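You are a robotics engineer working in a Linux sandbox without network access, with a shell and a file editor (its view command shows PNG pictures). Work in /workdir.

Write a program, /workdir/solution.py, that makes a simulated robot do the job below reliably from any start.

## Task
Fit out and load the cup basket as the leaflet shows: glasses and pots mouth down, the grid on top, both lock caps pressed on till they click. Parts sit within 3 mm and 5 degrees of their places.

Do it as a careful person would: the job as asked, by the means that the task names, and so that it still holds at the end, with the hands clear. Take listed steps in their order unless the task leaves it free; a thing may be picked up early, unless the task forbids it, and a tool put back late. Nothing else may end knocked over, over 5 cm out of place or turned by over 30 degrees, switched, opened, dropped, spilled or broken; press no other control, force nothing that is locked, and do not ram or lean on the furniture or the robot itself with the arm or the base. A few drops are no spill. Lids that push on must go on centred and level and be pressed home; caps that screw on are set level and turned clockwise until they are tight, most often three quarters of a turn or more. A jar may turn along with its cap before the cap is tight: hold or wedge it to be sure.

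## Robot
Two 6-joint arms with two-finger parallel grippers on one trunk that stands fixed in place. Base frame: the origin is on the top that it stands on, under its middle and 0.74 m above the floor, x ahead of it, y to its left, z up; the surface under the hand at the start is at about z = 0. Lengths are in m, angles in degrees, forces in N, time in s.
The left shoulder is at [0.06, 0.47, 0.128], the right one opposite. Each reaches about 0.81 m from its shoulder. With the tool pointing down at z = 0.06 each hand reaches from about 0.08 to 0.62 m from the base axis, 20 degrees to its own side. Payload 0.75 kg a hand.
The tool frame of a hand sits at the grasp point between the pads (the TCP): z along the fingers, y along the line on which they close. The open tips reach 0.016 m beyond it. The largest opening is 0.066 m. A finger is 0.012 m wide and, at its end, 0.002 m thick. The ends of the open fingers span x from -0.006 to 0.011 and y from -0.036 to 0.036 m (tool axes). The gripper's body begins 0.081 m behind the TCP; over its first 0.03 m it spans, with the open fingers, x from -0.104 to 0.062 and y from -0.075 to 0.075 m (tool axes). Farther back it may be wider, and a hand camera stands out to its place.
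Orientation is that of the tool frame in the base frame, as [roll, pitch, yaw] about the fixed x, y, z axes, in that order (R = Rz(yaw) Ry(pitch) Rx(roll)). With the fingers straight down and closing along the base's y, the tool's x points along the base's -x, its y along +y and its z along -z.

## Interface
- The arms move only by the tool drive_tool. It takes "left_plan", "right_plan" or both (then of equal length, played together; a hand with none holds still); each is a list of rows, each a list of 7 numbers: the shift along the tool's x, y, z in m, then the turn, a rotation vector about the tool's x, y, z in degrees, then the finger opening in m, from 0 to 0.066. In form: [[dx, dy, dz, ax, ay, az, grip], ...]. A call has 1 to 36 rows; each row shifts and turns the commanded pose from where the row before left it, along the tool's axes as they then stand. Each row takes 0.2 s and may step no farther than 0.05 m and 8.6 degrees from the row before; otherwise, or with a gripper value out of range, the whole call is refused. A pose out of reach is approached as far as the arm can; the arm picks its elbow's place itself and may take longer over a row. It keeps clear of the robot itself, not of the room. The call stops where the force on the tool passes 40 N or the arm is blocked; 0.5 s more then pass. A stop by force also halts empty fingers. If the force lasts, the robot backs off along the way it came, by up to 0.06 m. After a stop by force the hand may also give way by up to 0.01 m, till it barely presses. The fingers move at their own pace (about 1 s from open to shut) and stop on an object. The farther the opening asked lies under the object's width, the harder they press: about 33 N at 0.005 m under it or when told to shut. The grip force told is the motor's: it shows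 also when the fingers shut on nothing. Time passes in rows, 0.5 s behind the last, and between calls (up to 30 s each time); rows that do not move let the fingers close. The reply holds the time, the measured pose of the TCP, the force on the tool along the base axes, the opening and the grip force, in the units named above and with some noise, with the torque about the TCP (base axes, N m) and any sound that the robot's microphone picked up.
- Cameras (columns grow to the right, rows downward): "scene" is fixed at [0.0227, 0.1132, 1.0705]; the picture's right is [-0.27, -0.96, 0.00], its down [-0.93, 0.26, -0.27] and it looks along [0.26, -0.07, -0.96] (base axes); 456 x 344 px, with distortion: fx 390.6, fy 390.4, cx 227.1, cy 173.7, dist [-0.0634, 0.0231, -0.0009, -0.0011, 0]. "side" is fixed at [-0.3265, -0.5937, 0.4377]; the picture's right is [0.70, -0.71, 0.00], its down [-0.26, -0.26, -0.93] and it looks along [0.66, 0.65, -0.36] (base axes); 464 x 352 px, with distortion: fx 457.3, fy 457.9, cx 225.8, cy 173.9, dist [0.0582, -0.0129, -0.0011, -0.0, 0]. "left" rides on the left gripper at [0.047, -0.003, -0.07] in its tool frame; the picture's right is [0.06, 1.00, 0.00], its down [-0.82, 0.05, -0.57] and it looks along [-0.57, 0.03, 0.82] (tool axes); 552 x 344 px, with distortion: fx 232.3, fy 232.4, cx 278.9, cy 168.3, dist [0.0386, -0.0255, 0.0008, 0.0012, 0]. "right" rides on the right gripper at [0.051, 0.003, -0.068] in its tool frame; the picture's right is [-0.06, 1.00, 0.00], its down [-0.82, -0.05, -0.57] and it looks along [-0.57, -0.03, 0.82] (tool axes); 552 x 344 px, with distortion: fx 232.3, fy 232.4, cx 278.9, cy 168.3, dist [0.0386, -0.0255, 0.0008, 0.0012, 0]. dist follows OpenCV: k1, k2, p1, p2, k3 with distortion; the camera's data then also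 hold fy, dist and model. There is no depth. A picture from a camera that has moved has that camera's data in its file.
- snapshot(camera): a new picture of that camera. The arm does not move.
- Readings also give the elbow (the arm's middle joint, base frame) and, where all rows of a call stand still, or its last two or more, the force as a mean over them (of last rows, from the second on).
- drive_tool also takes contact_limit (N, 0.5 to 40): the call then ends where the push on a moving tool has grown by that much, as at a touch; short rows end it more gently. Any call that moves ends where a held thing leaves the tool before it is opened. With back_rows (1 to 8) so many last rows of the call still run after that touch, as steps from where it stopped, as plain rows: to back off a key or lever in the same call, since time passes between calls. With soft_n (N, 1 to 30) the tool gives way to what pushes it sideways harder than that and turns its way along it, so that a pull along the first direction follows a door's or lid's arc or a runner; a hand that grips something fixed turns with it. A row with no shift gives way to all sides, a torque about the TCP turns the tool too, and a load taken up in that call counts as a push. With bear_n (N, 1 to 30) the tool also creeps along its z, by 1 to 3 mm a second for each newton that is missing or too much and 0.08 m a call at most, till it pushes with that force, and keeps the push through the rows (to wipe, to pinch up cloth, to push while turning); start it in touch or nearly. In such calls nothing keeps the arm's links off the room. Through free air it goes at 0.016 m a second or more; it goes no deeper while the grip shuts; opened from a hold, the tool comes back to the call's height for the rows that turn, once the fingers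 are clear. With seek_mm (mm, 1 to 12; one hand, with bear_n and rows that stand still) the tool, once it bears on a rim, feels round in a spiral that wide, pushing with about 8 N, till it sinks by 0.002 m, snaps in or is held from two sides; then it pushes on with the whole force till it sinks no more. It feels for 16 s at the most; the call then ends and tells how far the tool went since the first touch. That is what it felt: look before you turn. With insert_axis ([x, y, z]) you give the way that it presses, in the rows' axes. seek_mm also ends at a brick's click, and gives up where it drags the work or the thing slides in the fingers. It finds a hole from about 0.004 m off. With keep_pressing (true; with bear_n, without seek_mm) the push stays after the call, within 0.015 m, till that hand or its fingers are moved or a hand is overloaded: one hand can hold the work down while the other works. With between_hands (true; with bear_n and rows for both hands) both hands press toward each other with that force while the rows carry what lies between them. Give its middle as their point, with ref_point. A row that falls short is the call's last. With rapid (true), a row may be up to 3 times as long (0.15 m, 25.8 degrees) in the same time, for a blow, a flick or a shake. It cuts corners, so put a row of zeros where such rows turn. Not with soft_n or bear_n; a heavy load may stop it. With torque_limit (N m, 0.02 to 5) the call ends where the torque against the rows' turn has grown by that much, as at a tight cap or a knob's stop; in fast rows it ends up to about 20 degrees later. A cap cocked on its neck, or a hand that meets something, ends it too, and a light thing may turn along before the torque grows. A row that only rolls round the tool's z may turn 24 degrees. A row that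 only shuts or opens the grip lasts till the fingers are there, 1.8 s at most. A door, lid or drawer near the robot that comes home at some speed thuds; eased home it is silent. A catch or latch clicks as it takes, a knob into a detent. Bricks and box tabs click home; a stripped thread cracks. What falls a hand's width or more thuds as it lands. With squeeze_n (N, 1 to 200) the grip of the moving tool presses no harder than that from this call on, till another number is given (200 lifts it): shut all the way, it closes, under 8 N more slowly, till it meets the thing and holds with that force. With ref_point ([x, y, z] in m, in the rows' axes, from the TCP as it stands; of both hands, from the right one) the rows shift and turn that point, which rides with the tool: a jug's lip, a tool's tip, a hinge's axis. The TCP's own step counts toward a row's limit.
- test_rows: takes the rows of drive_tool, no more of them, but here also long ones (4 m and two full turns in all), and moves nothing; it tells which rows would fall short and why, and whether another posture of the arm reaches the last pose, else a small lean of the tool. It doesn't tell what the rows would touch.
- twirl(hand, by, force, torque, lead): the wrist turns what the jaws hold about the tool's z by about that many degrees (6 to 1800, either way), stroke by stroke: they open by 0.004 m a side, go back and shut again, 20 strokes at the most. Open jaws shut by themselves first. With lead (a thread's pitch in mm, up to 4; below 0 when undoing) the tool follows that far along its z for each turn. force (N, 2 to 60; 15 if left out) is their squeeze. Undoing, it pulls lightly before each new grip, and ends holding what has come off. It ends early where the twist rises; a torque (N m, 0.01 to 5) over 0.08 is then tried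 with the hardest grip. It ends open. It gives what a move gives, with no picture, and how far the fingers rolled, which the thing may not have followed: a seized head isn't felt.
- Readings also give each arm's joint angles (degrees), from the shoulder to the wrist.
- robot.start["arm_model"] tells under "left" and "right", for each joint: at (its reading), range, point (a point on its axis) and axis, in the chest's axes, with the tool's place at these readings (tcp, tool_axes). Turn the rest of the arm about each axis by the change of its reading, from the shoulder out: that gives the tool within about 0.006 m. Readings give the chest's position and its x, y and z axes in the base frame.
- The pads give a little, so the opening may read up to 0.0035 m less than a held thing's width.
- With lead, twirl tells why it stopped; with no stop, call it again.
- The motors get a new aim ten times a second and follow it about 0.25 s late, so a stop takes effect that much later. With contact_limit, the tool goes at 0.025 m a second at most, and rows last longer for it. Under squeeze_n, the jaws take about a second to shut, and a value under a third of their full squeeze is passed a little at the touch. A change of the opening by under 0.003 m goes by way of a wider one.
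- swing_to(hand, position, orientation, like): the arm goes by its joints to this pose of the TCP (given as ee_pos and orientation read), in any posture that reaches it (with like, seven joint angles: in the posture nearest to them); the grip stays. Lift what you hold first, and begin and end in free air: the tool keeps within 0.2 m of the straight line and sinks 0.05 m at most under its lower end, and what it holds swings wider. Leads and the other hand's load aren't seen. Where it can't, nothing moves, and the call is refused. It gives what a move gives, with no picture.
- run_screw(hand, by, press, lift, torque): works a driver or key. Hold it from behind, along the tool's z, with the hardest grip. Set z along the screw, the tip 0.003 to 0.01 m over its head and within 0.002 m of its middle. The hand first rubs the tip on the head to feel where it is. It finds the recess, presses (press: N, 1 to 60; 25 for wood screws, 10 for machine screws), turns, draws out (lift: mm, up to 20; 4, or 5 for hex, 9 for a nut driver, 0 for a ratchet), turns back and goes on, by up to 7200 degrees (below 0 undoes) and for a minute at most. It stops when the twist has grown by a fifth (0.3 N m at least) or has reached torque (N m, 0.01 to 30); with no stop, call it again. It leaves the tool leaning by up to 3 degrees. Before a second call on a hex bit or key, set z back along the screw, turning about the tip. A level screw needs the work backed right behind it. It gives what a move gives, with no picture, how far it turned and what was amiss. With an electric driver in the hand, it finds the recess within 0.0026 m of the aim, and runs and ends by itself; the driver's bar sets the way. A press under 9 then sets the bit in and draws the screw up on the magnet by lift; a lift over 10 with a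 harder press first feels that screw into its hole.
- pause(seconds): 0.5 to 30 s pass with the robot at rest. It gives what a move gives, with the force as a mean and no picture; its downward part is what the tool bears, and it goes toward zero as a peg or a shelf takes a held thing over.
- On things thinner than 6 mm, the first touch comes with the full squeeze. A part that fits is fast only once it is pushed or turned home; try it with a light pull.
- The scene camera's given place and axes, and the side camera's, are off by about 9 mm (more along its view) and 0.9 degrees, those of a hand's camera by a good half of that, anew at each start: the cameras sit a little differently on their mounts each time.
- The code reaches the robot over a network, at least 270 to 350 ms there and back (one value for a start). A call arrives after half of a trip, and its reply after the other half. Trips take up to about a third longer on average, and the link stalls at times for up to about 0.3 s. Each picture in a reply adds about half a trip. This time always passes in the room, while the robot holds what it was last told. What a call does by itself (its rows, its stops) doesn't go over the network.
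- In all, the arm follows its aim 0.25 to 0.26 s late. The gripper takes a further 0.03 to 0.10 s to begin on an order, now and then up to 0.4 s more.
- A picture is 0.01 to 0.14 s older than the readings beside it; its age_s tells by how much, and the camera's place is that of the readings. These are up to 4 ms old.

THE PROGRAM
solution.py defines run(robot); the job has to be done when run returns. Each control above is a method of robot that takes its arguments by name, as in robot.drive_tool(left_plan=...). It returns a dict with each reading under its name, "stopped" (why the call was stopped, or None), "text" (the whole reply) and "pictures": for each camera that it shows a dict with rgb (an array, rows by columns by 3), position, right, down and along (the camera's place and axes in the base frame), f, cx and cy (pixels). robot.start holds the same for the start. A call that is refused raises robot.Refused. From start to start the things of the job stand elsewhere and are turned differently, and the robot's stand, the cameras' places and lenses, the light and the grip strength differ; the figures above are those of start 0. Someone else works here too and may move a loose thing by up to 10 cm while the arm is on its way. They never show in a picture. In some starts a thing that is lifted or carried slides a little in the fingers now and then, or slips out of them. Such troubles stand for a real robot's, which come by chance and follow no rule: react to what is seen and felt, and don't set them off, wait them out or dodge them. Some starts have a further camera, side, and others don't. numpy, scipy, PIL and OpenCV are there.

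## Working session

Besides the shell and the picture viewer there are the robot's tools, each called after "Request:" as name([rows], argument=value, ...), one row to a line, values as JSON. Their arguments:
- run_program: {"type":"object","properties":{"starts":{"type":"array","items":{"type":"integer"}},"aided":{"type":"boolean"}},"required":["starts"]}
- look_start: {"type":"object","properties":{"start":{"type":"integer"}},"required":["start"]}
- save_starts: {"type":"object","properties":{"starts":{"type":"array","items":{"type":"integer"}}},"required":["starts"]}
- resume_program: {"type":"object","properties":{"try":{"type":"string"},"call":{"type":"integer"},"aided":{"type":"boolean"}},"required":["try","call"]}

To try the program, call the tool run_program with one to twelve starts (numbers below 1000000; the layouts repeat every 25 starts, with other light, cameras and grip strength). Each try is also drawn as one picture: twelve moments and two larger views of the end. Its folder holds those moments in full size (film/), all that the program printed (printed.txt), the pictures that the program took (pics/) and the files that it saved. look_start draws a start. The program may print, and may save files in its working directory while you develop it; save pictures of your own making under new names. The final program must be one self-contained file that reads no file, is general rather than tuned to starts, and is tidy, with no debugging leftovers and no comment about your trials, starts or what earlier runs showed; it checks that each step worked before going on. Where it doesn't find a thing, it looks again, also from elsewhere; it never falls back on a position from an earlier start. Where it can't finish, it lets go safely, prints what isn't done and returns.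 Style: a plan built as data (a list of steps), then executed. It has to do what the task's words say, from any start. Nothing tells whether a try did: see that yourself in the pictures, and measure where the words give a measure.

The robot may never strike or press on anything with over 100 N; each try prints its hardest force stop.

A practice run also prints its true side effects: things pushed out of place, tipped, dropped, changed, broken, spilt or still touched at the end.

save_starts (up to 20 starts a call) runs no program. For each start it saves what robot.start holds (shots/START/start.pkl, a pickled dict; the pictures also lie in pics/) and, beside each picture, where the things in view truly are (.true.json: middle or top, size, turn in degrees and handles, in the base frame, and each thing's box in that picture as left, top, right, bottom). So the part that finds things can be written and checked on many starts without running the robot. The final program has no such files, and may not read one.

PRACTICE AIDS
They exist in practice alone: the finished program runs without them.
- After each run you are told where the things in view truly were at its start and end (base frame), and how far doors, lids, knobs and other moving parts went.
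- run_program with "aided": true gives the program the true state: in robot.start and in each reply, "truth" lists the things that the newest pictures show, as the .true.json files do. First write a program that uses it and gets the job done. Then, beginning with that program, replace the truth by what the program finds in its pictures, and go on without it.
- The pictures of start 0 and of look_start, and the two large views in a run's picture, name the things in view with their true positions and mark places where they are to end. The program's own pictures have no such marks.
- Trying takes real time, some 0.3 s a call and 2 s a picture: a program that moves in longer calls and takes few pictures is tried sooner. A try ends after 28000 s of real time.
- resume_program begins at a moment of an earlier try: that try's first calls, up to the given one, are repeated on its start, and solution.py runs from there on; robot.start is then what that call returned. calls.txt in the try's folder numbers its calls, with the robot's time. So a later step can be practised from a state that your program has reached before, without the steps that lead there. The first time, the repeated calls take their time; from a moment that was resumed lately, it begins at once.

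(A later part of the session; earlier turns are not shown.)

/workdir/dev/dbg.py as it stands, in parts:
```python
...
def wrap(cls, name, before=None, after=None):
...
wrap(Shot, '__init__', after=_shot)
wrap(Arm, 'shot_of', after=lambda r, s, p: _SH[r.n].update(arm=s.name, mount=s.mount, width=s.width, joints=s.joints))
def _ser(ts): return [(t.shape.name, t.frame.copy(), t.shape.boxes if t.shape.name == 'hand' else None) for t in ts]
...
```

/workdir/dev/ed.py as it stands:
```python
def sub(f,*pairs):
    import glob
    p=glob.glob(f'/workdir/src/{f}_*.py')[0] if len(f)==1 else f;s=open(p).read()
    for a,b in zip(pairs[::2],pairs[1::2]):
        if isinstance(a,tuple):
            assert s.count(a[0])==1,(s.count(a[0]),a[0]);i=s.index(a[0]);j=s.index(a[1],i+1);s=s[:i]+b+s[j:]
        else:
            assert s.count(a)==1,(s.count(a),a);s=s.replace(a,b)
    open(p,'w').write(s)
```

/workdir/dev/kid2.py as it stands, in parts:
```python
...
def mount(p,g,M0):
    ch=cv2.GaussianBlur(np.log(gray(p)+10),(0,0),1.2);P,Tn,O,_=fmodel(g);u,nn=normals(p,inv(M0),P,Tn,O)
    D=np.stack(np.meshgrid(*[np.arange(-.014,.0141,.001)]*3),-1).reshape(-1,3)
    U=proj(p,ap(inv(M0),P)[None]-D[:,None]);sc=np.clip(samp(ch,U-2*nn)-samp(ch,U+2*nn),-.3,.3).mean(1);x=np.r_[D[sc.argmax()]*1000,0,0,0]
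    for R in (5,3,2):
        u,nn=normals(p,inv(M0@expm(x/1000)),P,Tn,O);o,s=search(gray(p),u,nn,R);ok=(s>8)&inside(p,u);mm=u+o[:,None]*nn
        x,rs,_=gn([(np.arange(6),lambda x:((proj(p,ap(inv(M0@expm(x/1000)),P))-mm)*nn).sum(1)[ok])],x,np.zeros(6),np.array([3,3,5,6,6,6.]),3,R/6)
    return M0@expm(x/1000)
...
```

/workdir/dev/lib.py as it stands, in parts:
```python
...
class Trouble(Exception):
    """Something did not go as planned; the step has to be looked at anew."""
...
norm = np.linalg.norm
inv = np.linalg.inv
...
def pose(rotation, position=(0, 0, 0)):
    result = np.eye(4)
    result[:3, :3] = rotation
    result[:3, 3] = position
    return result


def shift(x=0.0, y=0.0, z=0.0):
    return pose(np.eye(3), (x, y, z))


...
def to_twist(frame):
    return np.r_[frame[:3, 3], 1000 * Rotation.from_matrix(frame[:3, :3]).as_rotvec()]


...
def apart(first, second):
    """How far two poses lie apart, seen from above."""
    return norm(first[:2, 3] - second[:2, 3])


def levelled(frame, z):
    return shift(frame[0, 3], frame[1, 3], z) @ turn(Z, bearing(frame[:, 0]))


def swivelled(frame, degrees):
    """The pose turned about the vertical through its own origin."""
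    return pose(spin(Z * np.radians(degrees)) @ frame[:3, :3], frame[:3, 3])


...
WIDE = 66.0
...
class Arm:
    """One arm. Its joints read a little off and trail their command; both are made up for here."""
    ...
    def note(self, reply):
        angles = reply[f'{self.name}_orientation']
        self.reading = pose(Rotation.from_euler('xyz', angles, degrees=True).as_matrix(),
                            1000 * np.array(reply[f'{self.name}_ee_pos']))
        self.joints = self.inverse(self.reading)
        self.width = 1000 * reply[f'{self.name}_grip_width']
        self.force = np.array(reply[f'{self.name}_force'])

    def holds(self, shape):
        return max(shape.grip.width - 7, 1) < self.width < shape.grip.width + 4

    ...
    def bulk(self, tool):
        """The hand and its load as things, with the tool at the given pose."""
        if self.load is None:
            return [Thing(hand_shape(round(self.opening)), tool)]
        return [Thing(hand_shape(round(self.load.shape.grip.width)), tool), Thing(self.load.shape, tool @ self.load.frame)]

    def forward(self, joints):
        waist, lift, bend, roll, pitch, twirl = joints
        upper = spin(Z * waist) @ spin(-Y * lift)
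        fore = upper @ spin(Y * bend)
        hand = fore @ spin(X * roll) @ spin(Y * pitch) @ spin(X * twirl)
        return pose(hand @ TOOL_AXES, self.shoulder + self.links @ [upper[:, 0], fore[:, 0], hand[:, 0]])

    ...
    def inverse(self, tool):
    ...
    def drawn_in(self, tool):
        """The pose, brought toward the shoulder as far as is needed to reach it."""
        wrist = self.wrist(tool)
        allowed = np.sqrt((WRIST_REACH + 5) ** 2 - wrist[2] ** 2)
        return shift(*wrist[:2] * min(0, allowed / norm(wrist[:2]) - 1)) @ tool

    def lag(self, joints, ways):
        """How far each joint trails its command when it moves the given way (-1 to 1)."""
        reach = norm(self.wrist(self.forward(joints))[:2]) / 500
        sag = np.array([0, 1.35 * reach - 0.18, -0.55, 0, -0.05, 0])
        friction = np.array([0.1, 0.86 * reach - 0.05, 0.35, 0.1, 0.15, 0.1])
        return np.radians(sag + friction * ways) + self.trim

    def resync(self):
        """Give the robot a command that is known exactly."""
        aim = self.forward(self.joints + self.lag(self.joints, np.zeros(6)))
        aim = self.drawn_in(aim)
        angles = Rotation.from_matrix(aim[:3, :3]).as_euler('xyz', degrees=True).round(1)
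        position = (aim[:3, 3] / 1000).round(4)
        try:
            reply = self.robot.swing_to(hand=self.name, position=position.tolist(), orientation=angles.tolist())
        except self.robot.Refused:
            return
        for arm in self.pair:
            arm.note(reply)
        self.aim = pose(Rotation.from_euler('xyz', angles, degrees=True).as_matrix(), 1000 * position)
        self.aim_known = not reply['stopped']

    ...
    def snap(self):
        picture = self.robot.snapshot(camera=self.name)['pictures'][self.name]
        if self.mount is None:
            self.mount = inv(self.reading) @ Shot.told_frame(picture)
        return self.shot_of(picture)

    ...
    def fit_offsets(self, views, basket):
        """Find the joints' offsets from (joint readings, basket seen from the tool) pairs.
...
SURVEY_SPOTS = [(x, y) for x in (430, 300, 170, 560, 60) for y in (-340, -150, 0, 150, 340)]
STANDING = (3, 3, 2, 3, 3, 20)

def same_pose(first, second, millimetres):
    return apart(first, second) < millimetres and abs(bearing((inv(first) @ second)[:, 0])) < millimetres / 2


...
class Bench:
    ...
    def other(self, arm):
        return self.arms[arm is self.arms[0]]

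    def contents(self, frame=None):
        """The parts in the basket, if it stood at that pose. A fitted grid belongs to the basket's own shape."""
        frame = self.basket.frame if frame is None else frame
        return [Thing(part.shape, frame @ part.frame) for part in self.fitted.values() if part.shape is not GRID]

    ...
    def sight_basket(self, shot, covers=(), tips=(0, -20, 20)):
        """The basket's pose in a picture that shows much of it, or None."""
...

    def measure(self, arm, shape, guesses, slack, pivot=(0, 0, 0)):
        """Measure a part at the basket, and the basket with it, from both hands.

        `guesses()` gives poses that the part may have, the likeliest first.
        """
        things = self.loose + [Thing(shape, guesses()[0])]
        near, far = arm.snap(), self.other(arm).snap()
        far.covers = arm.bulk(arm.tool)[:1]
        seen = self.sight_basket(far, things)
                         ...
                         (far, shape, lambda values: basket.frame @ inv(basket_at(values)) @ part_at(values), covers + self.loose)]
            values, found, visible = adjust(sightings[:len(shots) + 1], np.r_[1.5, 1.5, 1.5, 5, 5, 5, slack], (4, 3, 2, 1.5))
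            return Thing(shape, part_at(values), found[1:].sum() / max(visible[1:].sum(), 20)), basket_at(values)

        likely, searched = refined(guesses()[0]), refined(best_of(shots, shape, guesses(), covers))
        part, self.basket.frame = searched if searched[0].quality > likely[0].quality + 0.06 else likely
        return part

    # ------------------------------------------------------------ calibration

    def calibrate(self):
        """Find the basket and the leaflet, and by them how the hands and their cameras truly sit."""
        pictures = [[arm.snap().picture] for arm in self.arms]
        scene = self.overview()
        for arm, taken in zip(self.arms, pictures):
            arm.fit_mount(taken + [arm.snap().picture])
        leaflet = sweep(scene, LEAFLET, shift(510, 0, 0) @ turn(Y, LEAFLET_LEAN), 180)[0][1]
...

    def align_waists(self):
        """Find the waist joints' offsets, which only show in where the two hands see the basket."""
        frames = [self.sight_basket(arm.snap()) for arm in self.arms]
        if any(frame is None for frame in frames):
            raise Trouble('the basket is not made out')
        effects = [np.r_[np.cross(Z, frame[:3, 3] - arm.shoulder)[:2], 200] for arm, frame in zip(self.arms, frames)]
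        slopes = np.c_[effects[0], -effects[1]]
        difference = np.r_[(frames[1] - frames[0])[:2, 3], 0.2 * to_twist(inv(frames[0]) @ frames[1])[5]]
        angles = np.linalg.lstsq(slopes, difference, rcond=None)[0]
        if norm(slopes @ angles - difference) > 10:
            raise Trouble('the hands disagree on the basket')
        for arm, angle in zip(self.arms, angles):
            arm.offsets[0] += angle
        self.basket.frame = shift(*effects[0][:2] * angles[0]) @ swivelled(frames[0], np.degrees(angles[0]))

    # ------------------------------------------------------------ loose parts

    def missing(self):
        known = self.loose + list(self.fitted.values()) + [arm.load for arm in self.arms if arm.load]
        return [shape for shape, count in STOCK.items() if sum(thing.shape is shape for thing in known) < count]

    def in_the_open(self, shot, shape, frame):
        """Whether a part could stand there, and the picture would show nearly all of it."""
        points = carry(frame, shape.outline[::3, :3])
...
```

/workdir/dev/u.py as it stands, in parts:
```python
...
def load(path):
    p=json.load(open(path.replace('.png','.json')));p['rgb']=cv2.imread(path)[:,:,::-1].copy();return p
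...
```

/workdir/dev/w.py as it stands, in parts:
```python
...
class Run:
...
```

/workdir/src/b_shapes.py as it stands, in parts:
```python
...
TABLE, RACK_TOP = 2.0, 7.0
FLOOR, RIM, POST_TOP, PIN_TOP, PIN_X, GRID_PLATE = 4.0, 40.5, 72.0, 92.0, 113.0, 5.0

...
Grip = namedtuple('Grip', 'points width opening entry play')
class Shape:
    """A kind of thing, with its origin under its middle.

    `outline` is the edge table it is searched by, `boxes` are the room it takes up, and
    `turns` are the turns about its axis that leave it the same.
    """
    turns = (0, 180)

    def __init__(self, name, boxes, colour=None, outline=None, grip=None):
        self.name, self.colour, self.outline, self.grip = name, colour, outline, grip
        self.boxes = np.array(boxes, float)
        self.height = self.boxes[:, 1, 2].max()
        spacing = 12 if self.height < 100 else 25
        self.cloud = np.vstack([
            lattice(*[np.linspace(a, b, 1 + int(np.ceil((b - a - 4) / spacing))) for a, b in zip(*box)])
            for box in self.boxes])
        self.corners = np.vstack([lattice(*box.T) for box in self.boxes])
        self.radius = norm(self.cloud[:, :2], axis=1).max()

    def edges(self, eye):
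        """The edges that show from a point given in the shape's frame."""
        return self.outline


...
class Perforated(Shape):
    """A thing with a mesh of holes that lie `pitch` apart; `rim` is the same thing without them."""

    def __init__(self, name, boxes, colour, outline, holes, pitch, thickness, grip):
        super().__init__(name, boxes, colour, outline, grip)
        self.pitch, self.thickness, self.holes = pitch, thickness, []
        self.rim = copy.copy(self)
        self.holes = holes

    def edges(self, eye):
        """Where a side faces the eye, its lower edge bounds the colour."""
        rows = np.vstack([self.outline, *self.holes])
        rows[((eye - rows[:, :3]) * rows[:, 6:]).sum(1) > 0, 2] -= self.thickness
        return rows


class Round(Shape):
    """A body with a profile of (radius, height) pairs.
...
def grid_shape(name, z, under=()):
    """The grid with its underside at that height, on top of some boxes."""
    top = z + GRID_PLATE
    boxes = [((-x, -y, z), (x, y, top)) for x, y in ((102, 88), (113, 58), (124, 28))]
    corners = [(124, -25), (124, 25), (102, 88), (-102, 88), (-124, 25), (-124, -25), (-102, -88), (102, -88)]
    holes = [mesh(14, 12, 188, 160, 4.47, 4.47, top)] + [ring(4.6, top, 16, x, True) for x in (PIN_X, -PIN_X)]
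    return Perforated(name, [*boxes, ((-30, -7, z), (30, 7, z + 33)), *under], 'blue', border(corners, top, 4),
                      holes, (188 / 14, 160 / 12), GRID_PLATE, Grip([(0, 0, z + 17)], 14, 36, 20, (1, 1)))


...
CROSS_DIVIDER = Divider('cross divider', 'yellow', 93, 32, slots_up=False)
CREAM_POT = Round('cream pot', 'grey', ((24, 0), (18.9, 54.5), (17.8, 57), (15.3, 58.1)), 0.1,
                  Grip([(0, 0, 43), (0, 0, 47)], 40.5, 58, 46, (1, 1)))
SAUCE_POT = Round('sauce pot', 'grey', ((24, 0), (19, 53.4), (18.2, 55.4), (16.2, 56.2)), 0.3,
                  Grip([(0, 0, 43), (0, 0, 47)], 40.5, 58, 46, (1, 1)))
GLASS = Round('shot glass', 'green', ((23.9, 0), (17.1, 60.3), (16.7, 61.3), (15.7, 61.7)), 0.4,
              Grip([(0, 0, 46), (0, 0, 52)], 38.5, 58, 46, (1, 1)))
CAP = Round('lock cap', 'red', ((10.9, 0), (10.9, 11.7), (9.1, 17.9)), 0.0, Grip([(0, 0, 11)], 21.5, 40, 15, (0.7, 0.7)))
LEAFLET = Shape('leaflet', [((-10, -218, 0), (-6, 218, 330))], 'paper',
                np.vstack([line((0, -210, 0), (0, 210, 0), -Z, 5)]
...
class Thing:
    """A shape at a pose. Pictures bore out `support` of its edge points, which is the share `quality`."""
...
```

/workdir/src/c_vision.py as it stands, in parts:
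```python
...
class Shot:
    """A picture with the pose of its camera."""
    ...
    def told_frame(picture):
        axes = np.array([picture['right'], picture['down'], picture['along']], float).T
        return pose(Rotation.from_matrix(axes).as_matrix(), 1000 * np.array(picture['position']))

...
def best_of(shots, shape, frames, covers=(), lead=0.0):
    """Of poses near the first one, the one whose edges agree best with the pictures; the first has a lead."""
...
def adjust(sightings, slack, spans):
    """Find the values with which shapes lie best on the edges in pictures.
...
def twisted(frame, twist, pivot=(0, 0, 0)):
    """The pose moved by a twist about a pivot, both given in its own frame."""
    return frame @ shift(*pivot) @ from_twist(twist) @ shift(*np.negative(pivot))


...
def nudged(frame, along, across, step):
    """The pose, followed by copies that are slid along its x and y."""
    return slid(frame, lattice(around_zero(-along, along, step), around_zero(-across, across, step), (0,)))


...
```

```bash
cd /workdir && cat > dev/t.py <<'E'
from w import *
for s in (3,6,17,5,8,9,10,12,14,15,4,16):
    R=Run('024_start%d'%s);st=pickle.load(open(f'shots/{s}/start.pkl','rb'))
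    class Rb: start=st
    A={n:Arm(Rb,n,[]) for n in('left','right')}
    TM={n:inv(A[n].reading)@Shot.told_frame(st['pictures'][n]) for n in A}
    def view(S,new=True):
        m=R.SH[S[0]];a=A[m['arm']]
        return m['arm'],a.inverse(Shot.told_frame(m)@inv(TM[a.name])) if new else m['joints'],m['mount']@inv(S[1])@S[5]
    tcal=[float(l.split()[0]) for l in open(R.d+'/log.txt') if ' CAL' in l][0]
    C={};P=[]
    for i,f in enumerate(R.F):
        if f['who']=='sight_basket':
            seen=f['S'][0]
            if f['t']<tcal+.6 and (seen[0] not in C or seen[6]/max(seen[7],1)>C[seen[0]][6]/max(C[seen[0]][7],1)): C[seen[0]]=seen
        if f['who'] in('measure_load','check') and len(f['S'])==3 and R.F[i-1]['who']=='track_mesh' and f['S'][0][7]>100: P.append((seen,f['S'][0]))
    for new in (0,1):
        V=[view(c,new) for c in C.values()]
        out=[];B={}
        for n in A:
            v=[(j,t) for a,j,t in V[:-2] if a==n][-8:]
            A[n].offsets=np.zeros(6);B[n],mf=A[n].fit_offsets(v,levelled(A[n].forward(v[-1][0])@v[-1][1],2));out+=[(1000*A[n].offsets).round(),round(mf,2)]
        E=[to_twist(inv(B[a])@A[a].forward(j+A[a].offsets)@t) for a,j,t in V[-2:]]
        print(s,new,*out,to_twist(inv(B['left'])@B['right'])[[0,1,5]],'last',E[0].round(1))
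E
./py dev/t.py
```

```text
3 0 [  0.   1.   1. -30. -40.  35.] 1.26 [   0.   -8.    2. -105.  -24.    8.] 0.99 [ 15.22 -13.62 -21.37] last [ 0.1 -0.2  0.4  1.4 -2.5 -0.8]
3 1 [  0.   1.   2. -30. -41.  32.] 0.51 [   0.  -11.    2. -108.  -27.   15.] 0.56 [ 17.54 -12.24 -29.92] last [ 0.3  0.  -0.1  1.4 -1.9  0.8]
6 0 [  0.  -4.  -2. -50.  58.  27.] 1.42 [ 0.  2. -8. 81. -9. 59.] 1.31 [-19.08   5.97  27.21] last [-0.2  0.2 -0.2 -1.1  1.6  1.1]
6 1 [  0.  -2.   1. -48.  57.  24.] 0.75 [ 0.  2. -7. 80. -9. 63.] 0.62 [-18.33   6.52  22.33] last [-0.5  0.8 -0.1  0.8  1.7  1.1]
17 0 [ -0.  -1.   4.  -5. -47.  -3.] 0.75 [  0.  -3.  -3. -35. -10.  -4.] 0.78 [  5.85   2.31 -16.03] last [-0.2 -0.1 -0.5 -1.3  3.3 -0.1]
17 1 [ -0.  -0.   7.  -4. -50.  -6.] 0.69 [  0.  -4.  -3. -36. -11.  -3.] 0.54 [  5.38   2.19 -20.04] last [-0.3  0.5  0.   1.   1.2  0.9]
5 0 [  0.  -0.  -3.  -5. -32.  52.] 1.02 [  0.  -3.  -5.   4. -27.  30.] 1.17 [  0.81   0.6  -14.9 ] last [ 0.2  0.4 -0.   0.8  2.9  0.1]
5 1 [  0.   1.  -1.  -4. -33.  50.] 0.51 [  0.  -2.  -2.   3. -29.  31.] 0.71 [  0.49   0.48 -16.02] last [ 0.1  0.2 -0.1  0.3  2.7 -0.2]
8 0 [ -0.  -5.  -3.  47.  32. -39.] 0.89 [ -0.   5.   6.  17. -25. -16.] 1.11 [  7.11  -1.78 -20.25] last [-0.3 -0.2 -0.5 -0.9  3.  -0. ]
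8 1 [ -0.  -4.  -2.  47.  30. -37.] 0.53 [ -0.   1.   1.  16. -25. -13.] 0.46 [  5.72  -0.85 -19.45] last [ 0.1  0.2 -0.4  0.7  2.4 -0.1]
9 0 [  0.   0.  -2. -16. -23.  16.] 1.34 [  0.  -2.   5. -17. -35.  33.] 0.88 [ 0.96  5.06 -1.84] last [-0.1  0.  -0.  -0.4  3.4  0.9]
9 1 [  0.   1.   1. -15. -27.  13.] 0.63 [  0.  -4.   3. -18. -34.  40.] 0.25 [  0.83   5.5  -10.8 ] last [-0.   0.2 -0.1  0.6  3.7  0. ]
10 0 [ -0.  -4.  -6.  19.  24. -32.] 0.77 [-0. -2.  2. -1. -4. -8.] 0.72 [ 5.04  0.61 -6.89] last [ 1.2 -0.3  0.9 -3.8  1.2 -0.4]
10 1 [ -0.  -4.  -3.  20.  21. -32.] 0.45 [-0. -3.  1. -2. -4. -6.] 0.5 [ 4.12 -0.09 -7.43] last [ 0.1  0.3  0.2 -2.7  2.8  1.5]
12 0 [  0.   1.   4.  32. -13.  29.] 1.25 [ -0.   2.   2.  42.   8. -30.] 1.02 [  0.97 -14.75 -13.82] last [ 0.1  0.2  0.   1.5  0.9 -1. ]
12 1 [  0.   1.   5.  32. -13.  24.] 0.71 [ -0.   1.   1.  43.   7. -28.] 0.74 [  0.06 -14.74 -18.58] last [-0.2  0.3 -0.5 -0.1  2.4 -0.1]
14 0 [ -0.  -7.  -3.  16. -25. -12.] 0.94 [ -0.  -4.  -5.  -4.  -9. -27.] 0.87 [ 3.34 -4.42 -7.65] last [ 0.4  0.  -0.2 -1.8  1.9  0.5]
14 1 [ -0.  -6.  -1.  16. -26. -13.] 0.35 [ -0.  -6.  -5.  -6. -10. -24.] 0.63 [  2.82  -3.14 -10.69] last [ 0.2 -0.2 -0.1 -1.6  1.7 -0.2]
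15 0 [  0.  -7.  -8.   7. -12.  39.] 1.18 [  0.  -5.  -2. -27. -20.  51.] 1.21 [  6.85   3.28 -11.51] last [ 0.5 -0.2 -0.2 -1.3  2.   0.5]
15 1 [  0.  -6.  -6.   7. -13.  38.] 0.5 [  0.  -5.  -2. -24. -21.  52.] 0.55 [  6.18   3.21 -11.85] last [-0.1  0.2 -0.2 -0.4  3.1  0.2]
4 0 [ 0. -1. -6.  8. 42. -2.] 1.18 [ 0. -5. -4. -8. 10.  4.] 1.05 [  6.09   4.31 -20.06] last [-0.1 -0.   0.2  0.6  4.   0.2]
4 1 [-0. -1. -5.  9. 42. -5.] 0.96 [ 0. -5. -3. -6.  8.  4.] 0.47 [  5.28   2.77 -22.12] last [-0.4  0.5 -0.3  2.3  4.5  0.3]
16 0 [ -0.   3.   4.  -9.  12. -22.] 0.79 [ -0.  -2.  -1. -32.  23. -32.] 1.22 [  3.46  -5.23 -20.18] last [ 0.3  0.1 -0.5  3.7 -1.8  0.2]
16 1 [ -0.   1.   3. -10.  11. -22.] 0.53 [ -0.  -2.   1. -35.  22. -25.] 0.56 [  4.31  -4.41 -24.56] last [ 0.3 -0.1 -0.2  2.1 -1.7  0.7]
```

```bash
cd /workdir && grep "MAP\|pick\|TROUBLE\|SLIDE" runs/024_start16/log.txt | cut -c1-1100; grep "MAP\|pick.*div\|TROUBLE" runs/024_start6/log.txt | head -9| cut -c1-1100; ls runs/024_start16/film
```

```text
 108 MAP long divider [412. 312.   8.  86.] 0.96; long divider [441. 308.   9.  86.] 0.68; cross divider [471. 306.   8.  86.] 0.78; cross divider [502. 304.   6.  86.] 0.86; cross divider [472. 306.   6.  86.] 0.83; long divider [444. 308.   7.  86.] 0.82; cross divider [504. 304.   7.  86.] 0.83; sauce pot [ 237. -124.   -1.    0.] 0.76; lock cap [ 122. -127.   -1.    0.] 0.77; lock cap [102.  84.   1.  -0.] 0.67; shot glass [ 308. -104.    1.    0.] 0.77; cream pot [ 215. -287.   -0.    0.] 0.76; cream pot [ 373. -209.    1.    0.] 1.00; sauce pot [ 379. -129.    1.    0.] 0.80; shot glass [ 368. -298.    2.    0.] 0.79; shot glass [ 473. -217.    0.   -0.] 0.71; cream pot [ 463. -100.    1.    0.] 1.00; sauce pot [ 475. -333.    1.   -0.] 0.84; grid [173. 298.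   2. 173.] 1.00 missing []
 116   pick left long divider [411.6 311.9   8.3 -94.3   0. ] lean 0 at [ 0.  0. 34.] cost 12.7
 174   pick left long divider [440.8 308.4   9.1 -94.2   0. ] lean 0 at [ 0.  0. 34.] cost 15.6
 236   pick left cross divider [503.5 303.7   7.4 -94.5   0. ] lean 0 at [ 0.  0. 34.] cost 20.6
 280 TROUBLE the cross divider or its place is out of reach
 291 TROUBLE the cross divider or its place is out of reach
 293 TROUBLE the cross divider or its place is out of reach
 295 TROUBLE the cross divider or its place is out of reach
 297 TROUBLE the cross divider or its place is out of reach
 297 TROUBLE the cross divider could not be fitted
 158 MAP sauce pot [ 343. -171.    2.    0.] 0.89; sauce pot [ 530. -326.    1.    0.] 0.66; long divider [462. 301.   8. 106.] 0.82; long divider [434. 292.   8. 106.] 1.00; cross divider [490. 310.   8. 106.] 0.75; cross divider [521. 318.   2. 106.] 0.79; cross divider [492. 310.   4. 106.] 0.80; lock cap [109.   5.  -0.   0.] 0.80; shot glass [ 247. -173.    1.    0.] 0.65; shot glass [ 325. -357.    2.   -0.] 0.67; sauce pot [ 229. -286.    1.   -0.] 0.76; cream pot [ 144. -246.    1.    0.] 0.51; shot glass [ 438. -248.    1.    0.] 0.83; cream pot [ 420. -177.    2.    0.] 1.00; lock cap [ 373. -243.    1.    0.] 0.98; cream pot [ 305. -244.    1.    0.] 0.86; grid [132. 283.   3.   2.] 0.94 missing []
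 163   pick left long divider [434.1 291.8   8.1 -73.8   0. ] lean 10 at [ 0.  0. 34.] cost 13.5
 214   pick left long divider [461.9 300.8   7.8 -73.8   0. ] lean 0 at [ 0.  0. 34.] cost 12.2
 287   pick left cross divider [491.9 310.1   3.9 -73.8   0.1] lean 0 at [ 0.  0. 34.] cost 16.7
 341   pick left cross divider [490.2 309.8   8.4 -74.    0. ] lean 0 at [ 0.  0. 34.] cost 12.8
 348 TROUBLE the cross divider is not where it was
 365   pick left cross divider [520.9 318.6   2.7 -73.8   0.3] lean 0 at [ 0.  0. 34.] cost 14.1
 516 TROUBLE the cream pot does not sit right
 688 TROUBLE the basket has been moved
00_0s.png
01_15s.png
02_36s.png
03_60s.png
04_75s.png
05_96s.png
06_116s.png
07_141s.png
08_173s.png
09_218s.png
10_258s.png
11_298s.png
```

View /workdir/runs/024_start16/film.png

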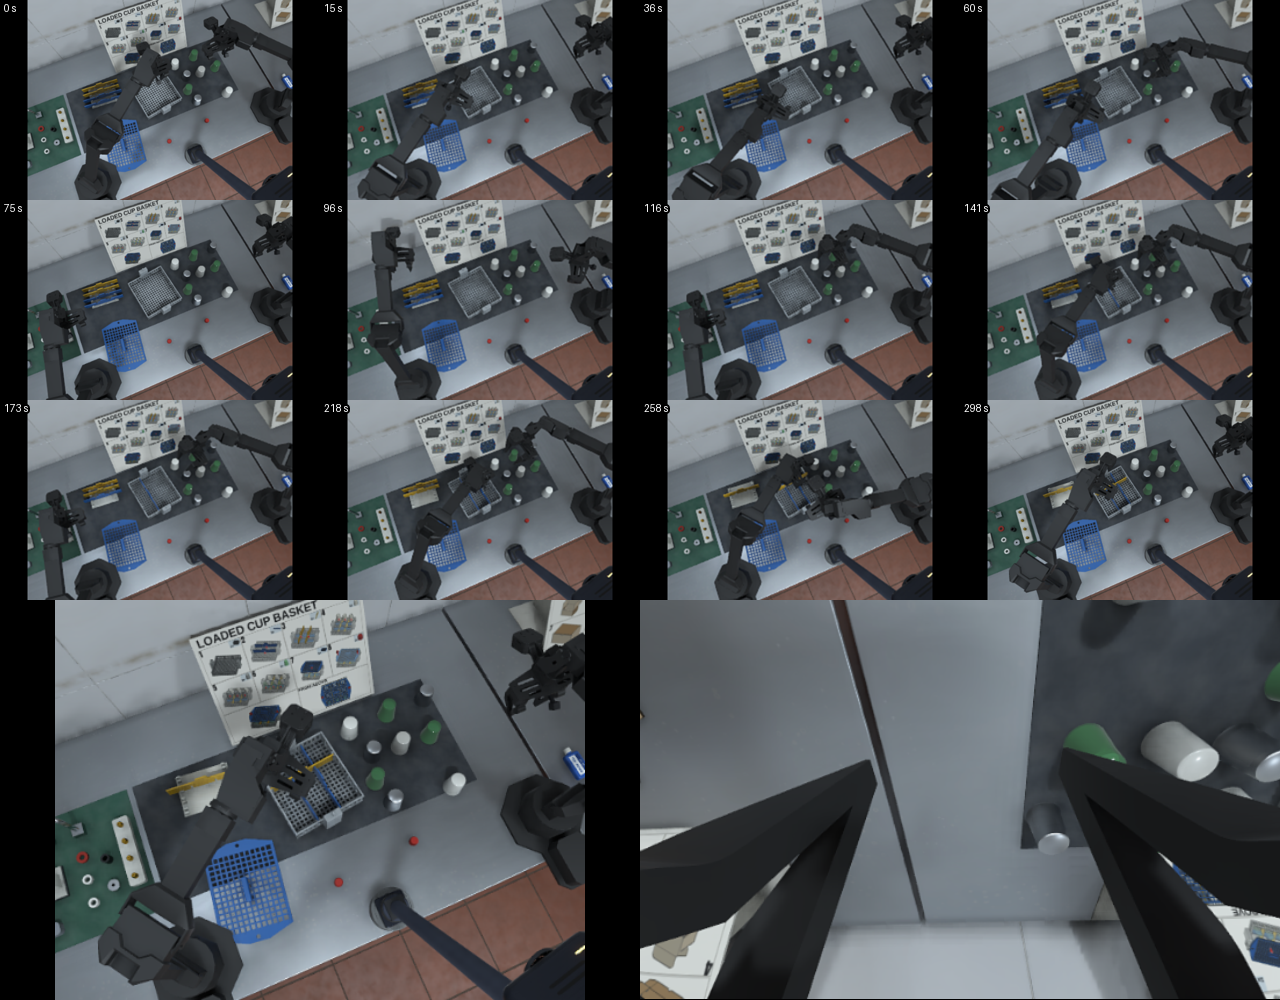

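View /workdir/runs/024_start8/film.png

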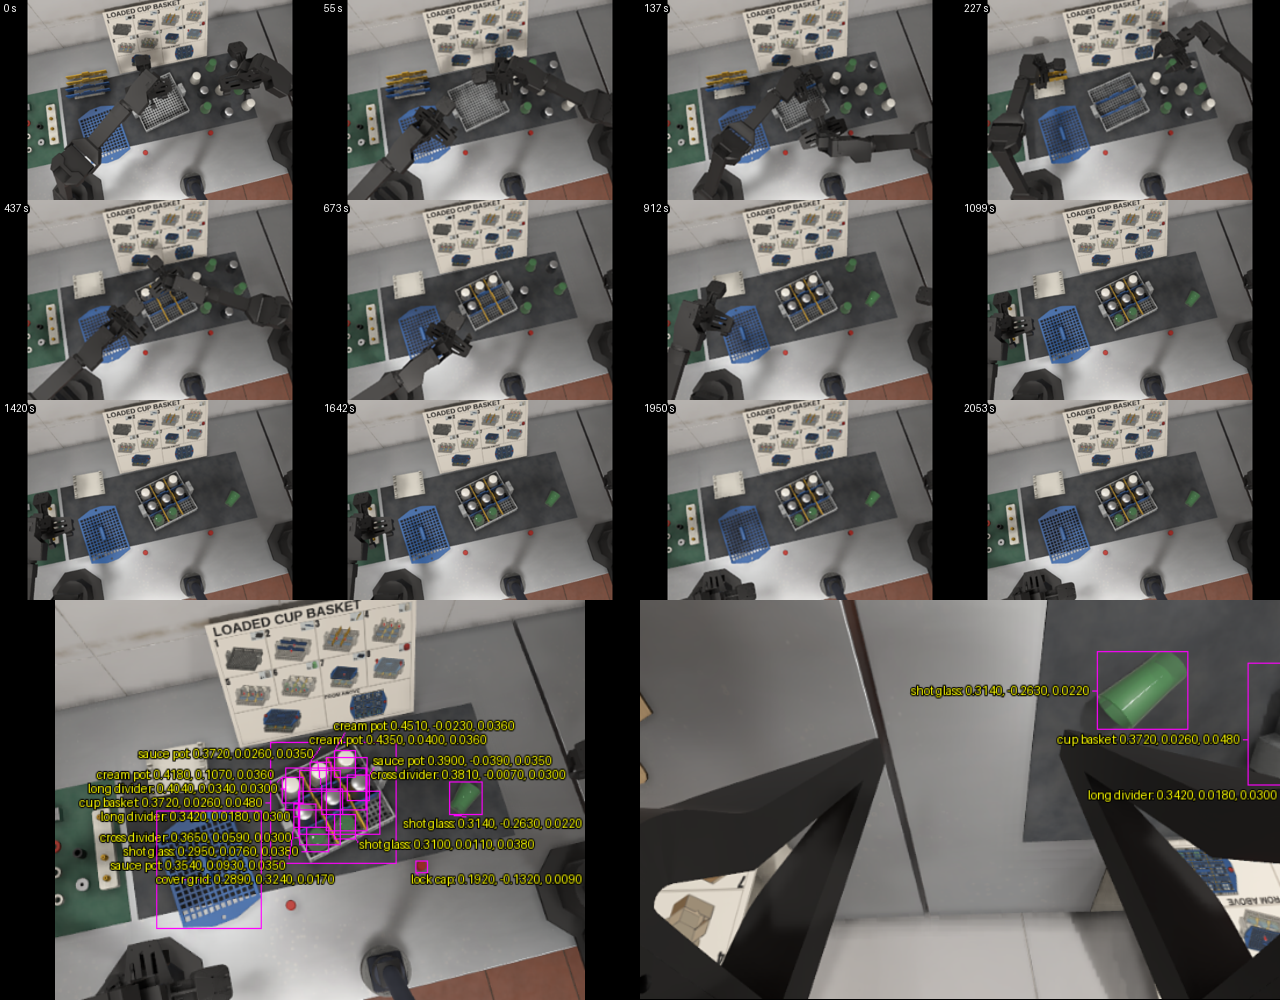

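```bash
cd /workdir && cat > dev/t.py <<'E'
import re,glob,numpy as np
np.set_printoptions(precision=1,suppress=True)
V=lambda l,i=0:np.array(re.findall(r'\[([^\]]*)\]',l)[i].split(),float)
for f in sorted(glob.glob('runs/02[0-9]_*/log.txt')):
    out=[];n=0
    for l in open(f):
        if '  pick' in l: pad=V(l,1) if l.count('[')>1 else None;name=l.split('[')[0].split()[-1];first=True;n+=1
        if '  miss' in l and 'pad' in l and pad is not None:
            p=V(l,2)
            if np.linalg.norm(p-pad)>3.2: out.append('%s%s@%s%s'%(name,'*'*first,l.split()[0],p-pad))
            pad=p;first=False
    print(f[5:-8],n,*out)
E
./py dev/t.py | cut -c1-600
```

```text
020_start0 0
020_start10 0
020_start11 0
020_start2 0
021_start0 6 divider*@149[ 2.2  0.3 -3.3] divider*@300[-4.1  0.1  0.2] divider*@362[-6.2  0.2  7. ] grid*@456[2.2 0.  9. ]
021_start11 7 divider*@202[0.3 0.2 3.2] divider*@359[-0.6  0.   3.9] divider*@421[-5.9  0.1  0.8]
021_start2 15 divider*@536[ 8.5 -0.2 -7. ] divider@538[ -0.7  -0.3 -11.9] divider@549[-8.4  0.1  2.1] divider@576[1.7 0.3 9.5] divider@580[3.6 0.1 0.5] divider@583[3.9 0.1 0.1]
021_start7 10 divider*@490[-2.8  0.1 -3.8]
022_start2 0
023_start0 7 grid*@400[ 0.8 -0.   7.9]
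023_start1 9 divider*@288[-1.   0.3  6.7]
023_start11 8 divider*@208[ 0.2  0.2 -3.5] divider*@368[-0.8  0.1 -5.5]
023_start13 11
023_start2 9 grid*@441[ 0.1 -0.   4.5]
023_start7 9 divider*@347[-0.6  0.  -3.2] divider*@438[-1.4  0.  -4.6]
024_start10 19 grid*@973[ 1.3 -0.1  6.3]
024_start12 17 divider*@287[-0.3  0.  -3.2] divider*@342[-0.7  0.  -4.3]
024_start14 17 glass*@738[-0.2  0.3  3.4] cap*@1001[-0.9  0.1  3.2]
024_start15 16 grid*@864[2.6 0.1 8.6]
024_start16 3 divider*@145[ 0.5  0.  -3.5]
024_start17 17
024_start3 20 divider*@310[-0.3  0.1 -3.6] pot*@420[-5.5  0.3  3.8] pot*@773[-3.7  0.4  1. ]
024_start4 16 divider*@293[ 0.4 -0.1 -6.7] grid*@798[2.  0.  6.2]
024_start5 16 glass*@735[-1.7 -0.   3.2] grid*@926[2.1 0.  5.4]
024_start6 19
024_start8 18 divider*@247[-1.4 -0.1 -3.2] divider*@302[-0.9 -0.1 -3.3] pot*@700[-1.1 -0.   3.7] glass*@1001[-1.7  0.1  2.9] glass*@1064[-0.3  0.   3.2]
024_start9 17 divider*@125[-0.7  0.5  7.8] divider*@247[ 1.2 -0.1 -4.7]
```

```bash
cd /workdir && grep -n "crease\|'green'" src/*.py
cp -r src dev/src_v2; grep -n "reading\|\.mount" src/*.py | cut -c1-150
```

```text
src/b_shapes.py:120:    The outer `fade` mm of its sides show no colour. At the ring `crease`, its top stands out from its side.
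src/b_shapes.py:124:    def __init__(self, name, colour, profile, fade, grip, crease=None):
src/b_shapes.py:125:        self.profile, self.fade, self.crease = profile, fade, crease
src/b_shapes.py:145:        if self.crease:
src/b_shapes.py:146:            rows = ring(*self.crease, 48)
src/b_shapes.py:200:GLASS = Round('shot glass', 'green', ((23.9, 0), (17.1, 60.3), (16.7, 61.3), (15.7, 61.7)), 0.4,
src/c_vision.py:11:    'green': lambda r, g, b: np.maximum(2 * g - r - b - abs(r - b) / 2, -10),
src/d_arm.py:30:        self.mount = None
src/d_arm.py:34:        self.aim = self.reading
src/d_arm.py:39:        self.reading = pose(Rotation.from_euler('xyz', angles, degrees=True).as_matrix(),
src/d_arm.py:41:        self.joints = self.inverse(self.reading)
src/d_arm.py:176:        if self.mount is None:
src/d_arm.py:177:            self.mount = inv(self.reading) @ Shot.told_frame(picture)
src/d_arm.py:181:        shot = Shot(picture, self.tool @ self.mount)
src/d_arm.py:187:        shots = [Shot(picture, self.mount) for picture in pictures]
src/d_arm.py:190:        frame = best_of(shots, fingers, [shift(*self.mount[:3, :3] @ step) for step in lattice(steps, steps, steps * 1.3)])
src/d_arm.py:191:        found = fit(shots, fingers, frame, (3, 3, 3, 6, 6, 6), spans=(6, 4, 3, 2, 2), pivot=self.mount[:3, 3])
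src/d_arm.py:194:        self.mount = inv(found.frame) @ self.mount
src/d_arm.py:197:        """Find the joints' offsets from (joint readings, basket seen from the tool) pairs.
src/e_planner.py:85:        tool = pose(rotation, eye - rotation @ arm.mount[:3, 3])
src/f_bench.py:172:            shot.frame = arm.forward(joints + arm.offsets) @ arm.mount
```

```bash
cd /workdir && cat > dev/t2.py <<'E'
from ed import sub
sub('b',"= 4.0, 40.5, 72.0, 92.0, 113.0, 5.0","= 5.0, 41.6, 73.5, 92.0, 113.0, 6.0",
"Grip([(0, 0, z + 17)], 14, 36, 20, (1, 1))","Grip([(0, 0, z + 17)], 14, 36, 19, (1, 1))",
("CREAM_POT = Round(","LEAFLET = "),
'''CREAM_POT = Round('cream pot', 'grey', ((24, 0), (18.9, 54.5), (17.8, 57), (15.3, 58.1)), 0.1,
                  Grip([(0, 0, 43), (0, 0, 47)], 40.5, 58, 46, (1, 1)), crease=(18.65, 56.4))
SAUCE_POT = Round('sauce pot', 'grey', ((24, 0), (19, 53.2), (18.2, 55.2), (16.2, 56)), 0.35,
                  Grip([(0, 0, 43), (0, 0, 47)], 40.5, 58, 46, (1, 1)), crease=(18.9, 54.3))
GLASS = Round('shot glass', 'green', ((24.1, 0), (17.15, 60.1), (16.75, 61.1), (15.75, 61.5)), 0.35,
              Grip([(0, 0, 46), (0, 0, 52)], 38.5, 58, 46, (1, 1)), crease=(17.25, 59.8))
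CAP = Round('lock cap', 'red', ((10.9, 0), (10.9, 11.7), (9.1, 17.9)), 0.0, Grip([(0, 0, 11)], 21.5, 40, 13, (0.7, 0.7)))
''')
sub('b','''        self.radius = norm(self.cloud[:, :2], axis=1).max()

    def edges(self, eye):
        """The edges that show''','''        self.radius = norm(self.cloud[:, :2], axis=1).max()
        self.rim = self

    def edges(self, eye):
        """The edges that show''',
'''`boxes` are the room it takes up, and
    `turns` are the turns about its axis that leave it the same.''','''`boxes` are the room it takes up, `turns` are
    the turns about its axis that leave it the same, and `rim` is the shape without its holes.''',
'''lie `pitch` apart; `rim` is the same thing without them."""''','''lie `pitch` apart."""''',
'''        self.rim = copy.copy(self)
''','''        self.rim = copy.copy(self)
''')
sub('d',("        self.mount = None\n","        self.width = 1000"),
'''        self.drift = shift()
        self.load = None
        self.opening = WIDE
        self.note(start)
        self.aim, self.aim_known = self.tool, False
        self.mount = self.told_mount = inv(self.tool) @ Shot.told_frame(start['pictures'][name])

    def note(self, reply):
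        rotation = Rotation.from_euler('xyz', reply[f'{self.name}_orientation'], degrees=True).as_matrix()
        self.joints = self.inverse(self.drift @ pose(rotation, 1000 * np.array(reply[f'{self.name}_ee_pos'])))
''',
'''    def holds(self, shape):''','''    def displace(self, offset):
        """Take the whole arm to stand that far from where it was thought to."""
        self.shoulder, self.drift, self.aim = self.shoulder + offset, shift(*offset) @ self.drift, shift(*offset) @ self.aim

    def holds(self, shape):''',
'''        aim = self.forward(self.joints + self.lag(self.joints, np.zeros(6)))
        aim = self.drawn_in(aim)
''','''        aim = inv(self.drift) @ self.drawn_in(self.forward(self.joints + self.lag(self.joints, np.zeros(6))))
''',
"self.aim = pose(Rotation.from_euler('xyz', angles","self.aim = self.drift @ pose(Rotation.from_euler('xyz', angles",
("        if self.mount is None:\n","        shot = Shot(picture, self.tool"),
'''        self.joints = self.inverse(self.drift @ Shot.told_frame(picture) @ inv(self.told_mount))
''',
'''        shots = [Shot(picture, self.mount) for picture in pictures]
''','''        mount = self.told_mount
        shots = [Shot(picture, mount) for picture in pictures]
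''',"shift(*self.mount[:3, :3] @ step)","shift(*mount[:3, :3] @ step)","pivot=self.mount[:3, 3])","pivot=mount[:3, 3])",
"inv(found.frame) @ self.mount","inv(found.frame) @ mount")
sub('dev/dbg.py',"wrap(Arm, 'shot_of', after=lambda r, s, p:","wrap(Arm, 'snap', after=lambda r, s:")

sub('f',"STANDING = (3, 3, 2, 3, 3, 20)","STANDING = (3, 3, 2, 7, 7, 20)",
("    def measure(self, arm,","    # ------------------------------------------------------------ calibration"),
'''    def look(self, arm, parts=()):
        """Pictures of the basket from this hand and, if it makes the basket out, from the other.

        From close by, one mesh looks like the next, so it is the other hand that tells where the basket is.
        """
        near, far = arm.snap(), self.other(arm).snap()
        near.covers, far.covers = self.loose, self.loose + arm.bulk(arm.tool)[:1]
        seen = self.sight_basket(far, parts)
        if seen is not None and not same_pose(seen, self.basket.frame, 10):
            raise Trouble('the basket has been moved')
        guesses = nudged(self.basket.frame if seen is None else seen, 4, 4, 1)
        self.basket.frame = best_of([near], self.basket.shape, guesses, [*parts, *self.contents()], lead=3)
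        if seen is None:
            return [near]
        far.frame = self.basket.frame @ inv(seen) @ far.frame
        return [near, far]

    def measure(self, shots, shape, guesses, slack, pivot=(0, 0, 0)):
        """Measure a part, and the basket with it, in the pictures of a look; the likeliest guess comes first."""
        near, basket, covers = shots[0], self.basket.frame, [self.basket] + self.contents()

        def basket_at(values):
            return twisted(basket, values[:6])

        def refined(frame):
            def part_at(values):
                return twisted(frame, values[6:], pivot)

            sightings = [(near, self.basket.shape, basket_at, covers[1:] + [Thing(shape, frame)]), (near, shape, part_at, covers)]
            sightings += [(far, shape.rim, lambda values: basket @ inv(basket_at(values)) @ part_at(values), covers)
                          for far in shots[1:]]
            values, found, visible = adjust(sightings, np.r_[1.5, 1.5, 1.5, 5, 5, 5, slack], (5, 4, 3, 2, 1.5))
            if len(shots) == 1 and found[0] < 0.5 * visible[0] - 10:
                raise Trouble('the basket is not made out')
            return Thing(shape, part_at(values), found[1:].sum() / max(visible[1:].sum(), 20)), basket_at(values)

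        likely, searched = refined(guesses[0]), refined(best_of(shots, shape, guesses, covers))
        part, self.basket.frame = searched if searched[0].quality > likely[0].quality + 0.06 else likely
        for far in shots[1:]:
            far.frame = self.basket.frame @ inv(basket) @ far.frame
        return part

''',
("    def align_waists(self):","    # ------------------------------------------------------------ loose parts"),
'''    def align_arms(self, frames):
        """Make the hands agree on the basket, which they see at these poses; mostly it is the waists that read off."""
        effects = [np.r_[np.cross(Z, frame[:3, 3] - arm.shoulder)[:2], 1000] for arm, frame in zip(self.arms, frames)]
        slopes = np.c_[effects[0], -effects[1]]
        difference = np.r_[(frames[1] - frames[0])[:2, 3], to_twist(inv(frames[0]) @ frames[1])[5]]
        angles = np.linalg.lstsq(slopes, difference, rcond=None)[0]
        rest = (difference - slopes @ angles) * (1, 1, 0)
        if norm(rest) > 25:
            raise Trouble('the hands disagree on the basket')
        for arm, angle in zip(self.arms, angles):
            arm.offsets[0] += angle
            arm.displace(arm.side * rest / 2)
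        self.basket.frame = shift(*effects[0][:2] * angles[0] + rest[:2] / 2) @ swivelled(frames[0], np.degrees(angles[0]))

''')
E
./py dev/t2.py
```

```text
(no output)
```

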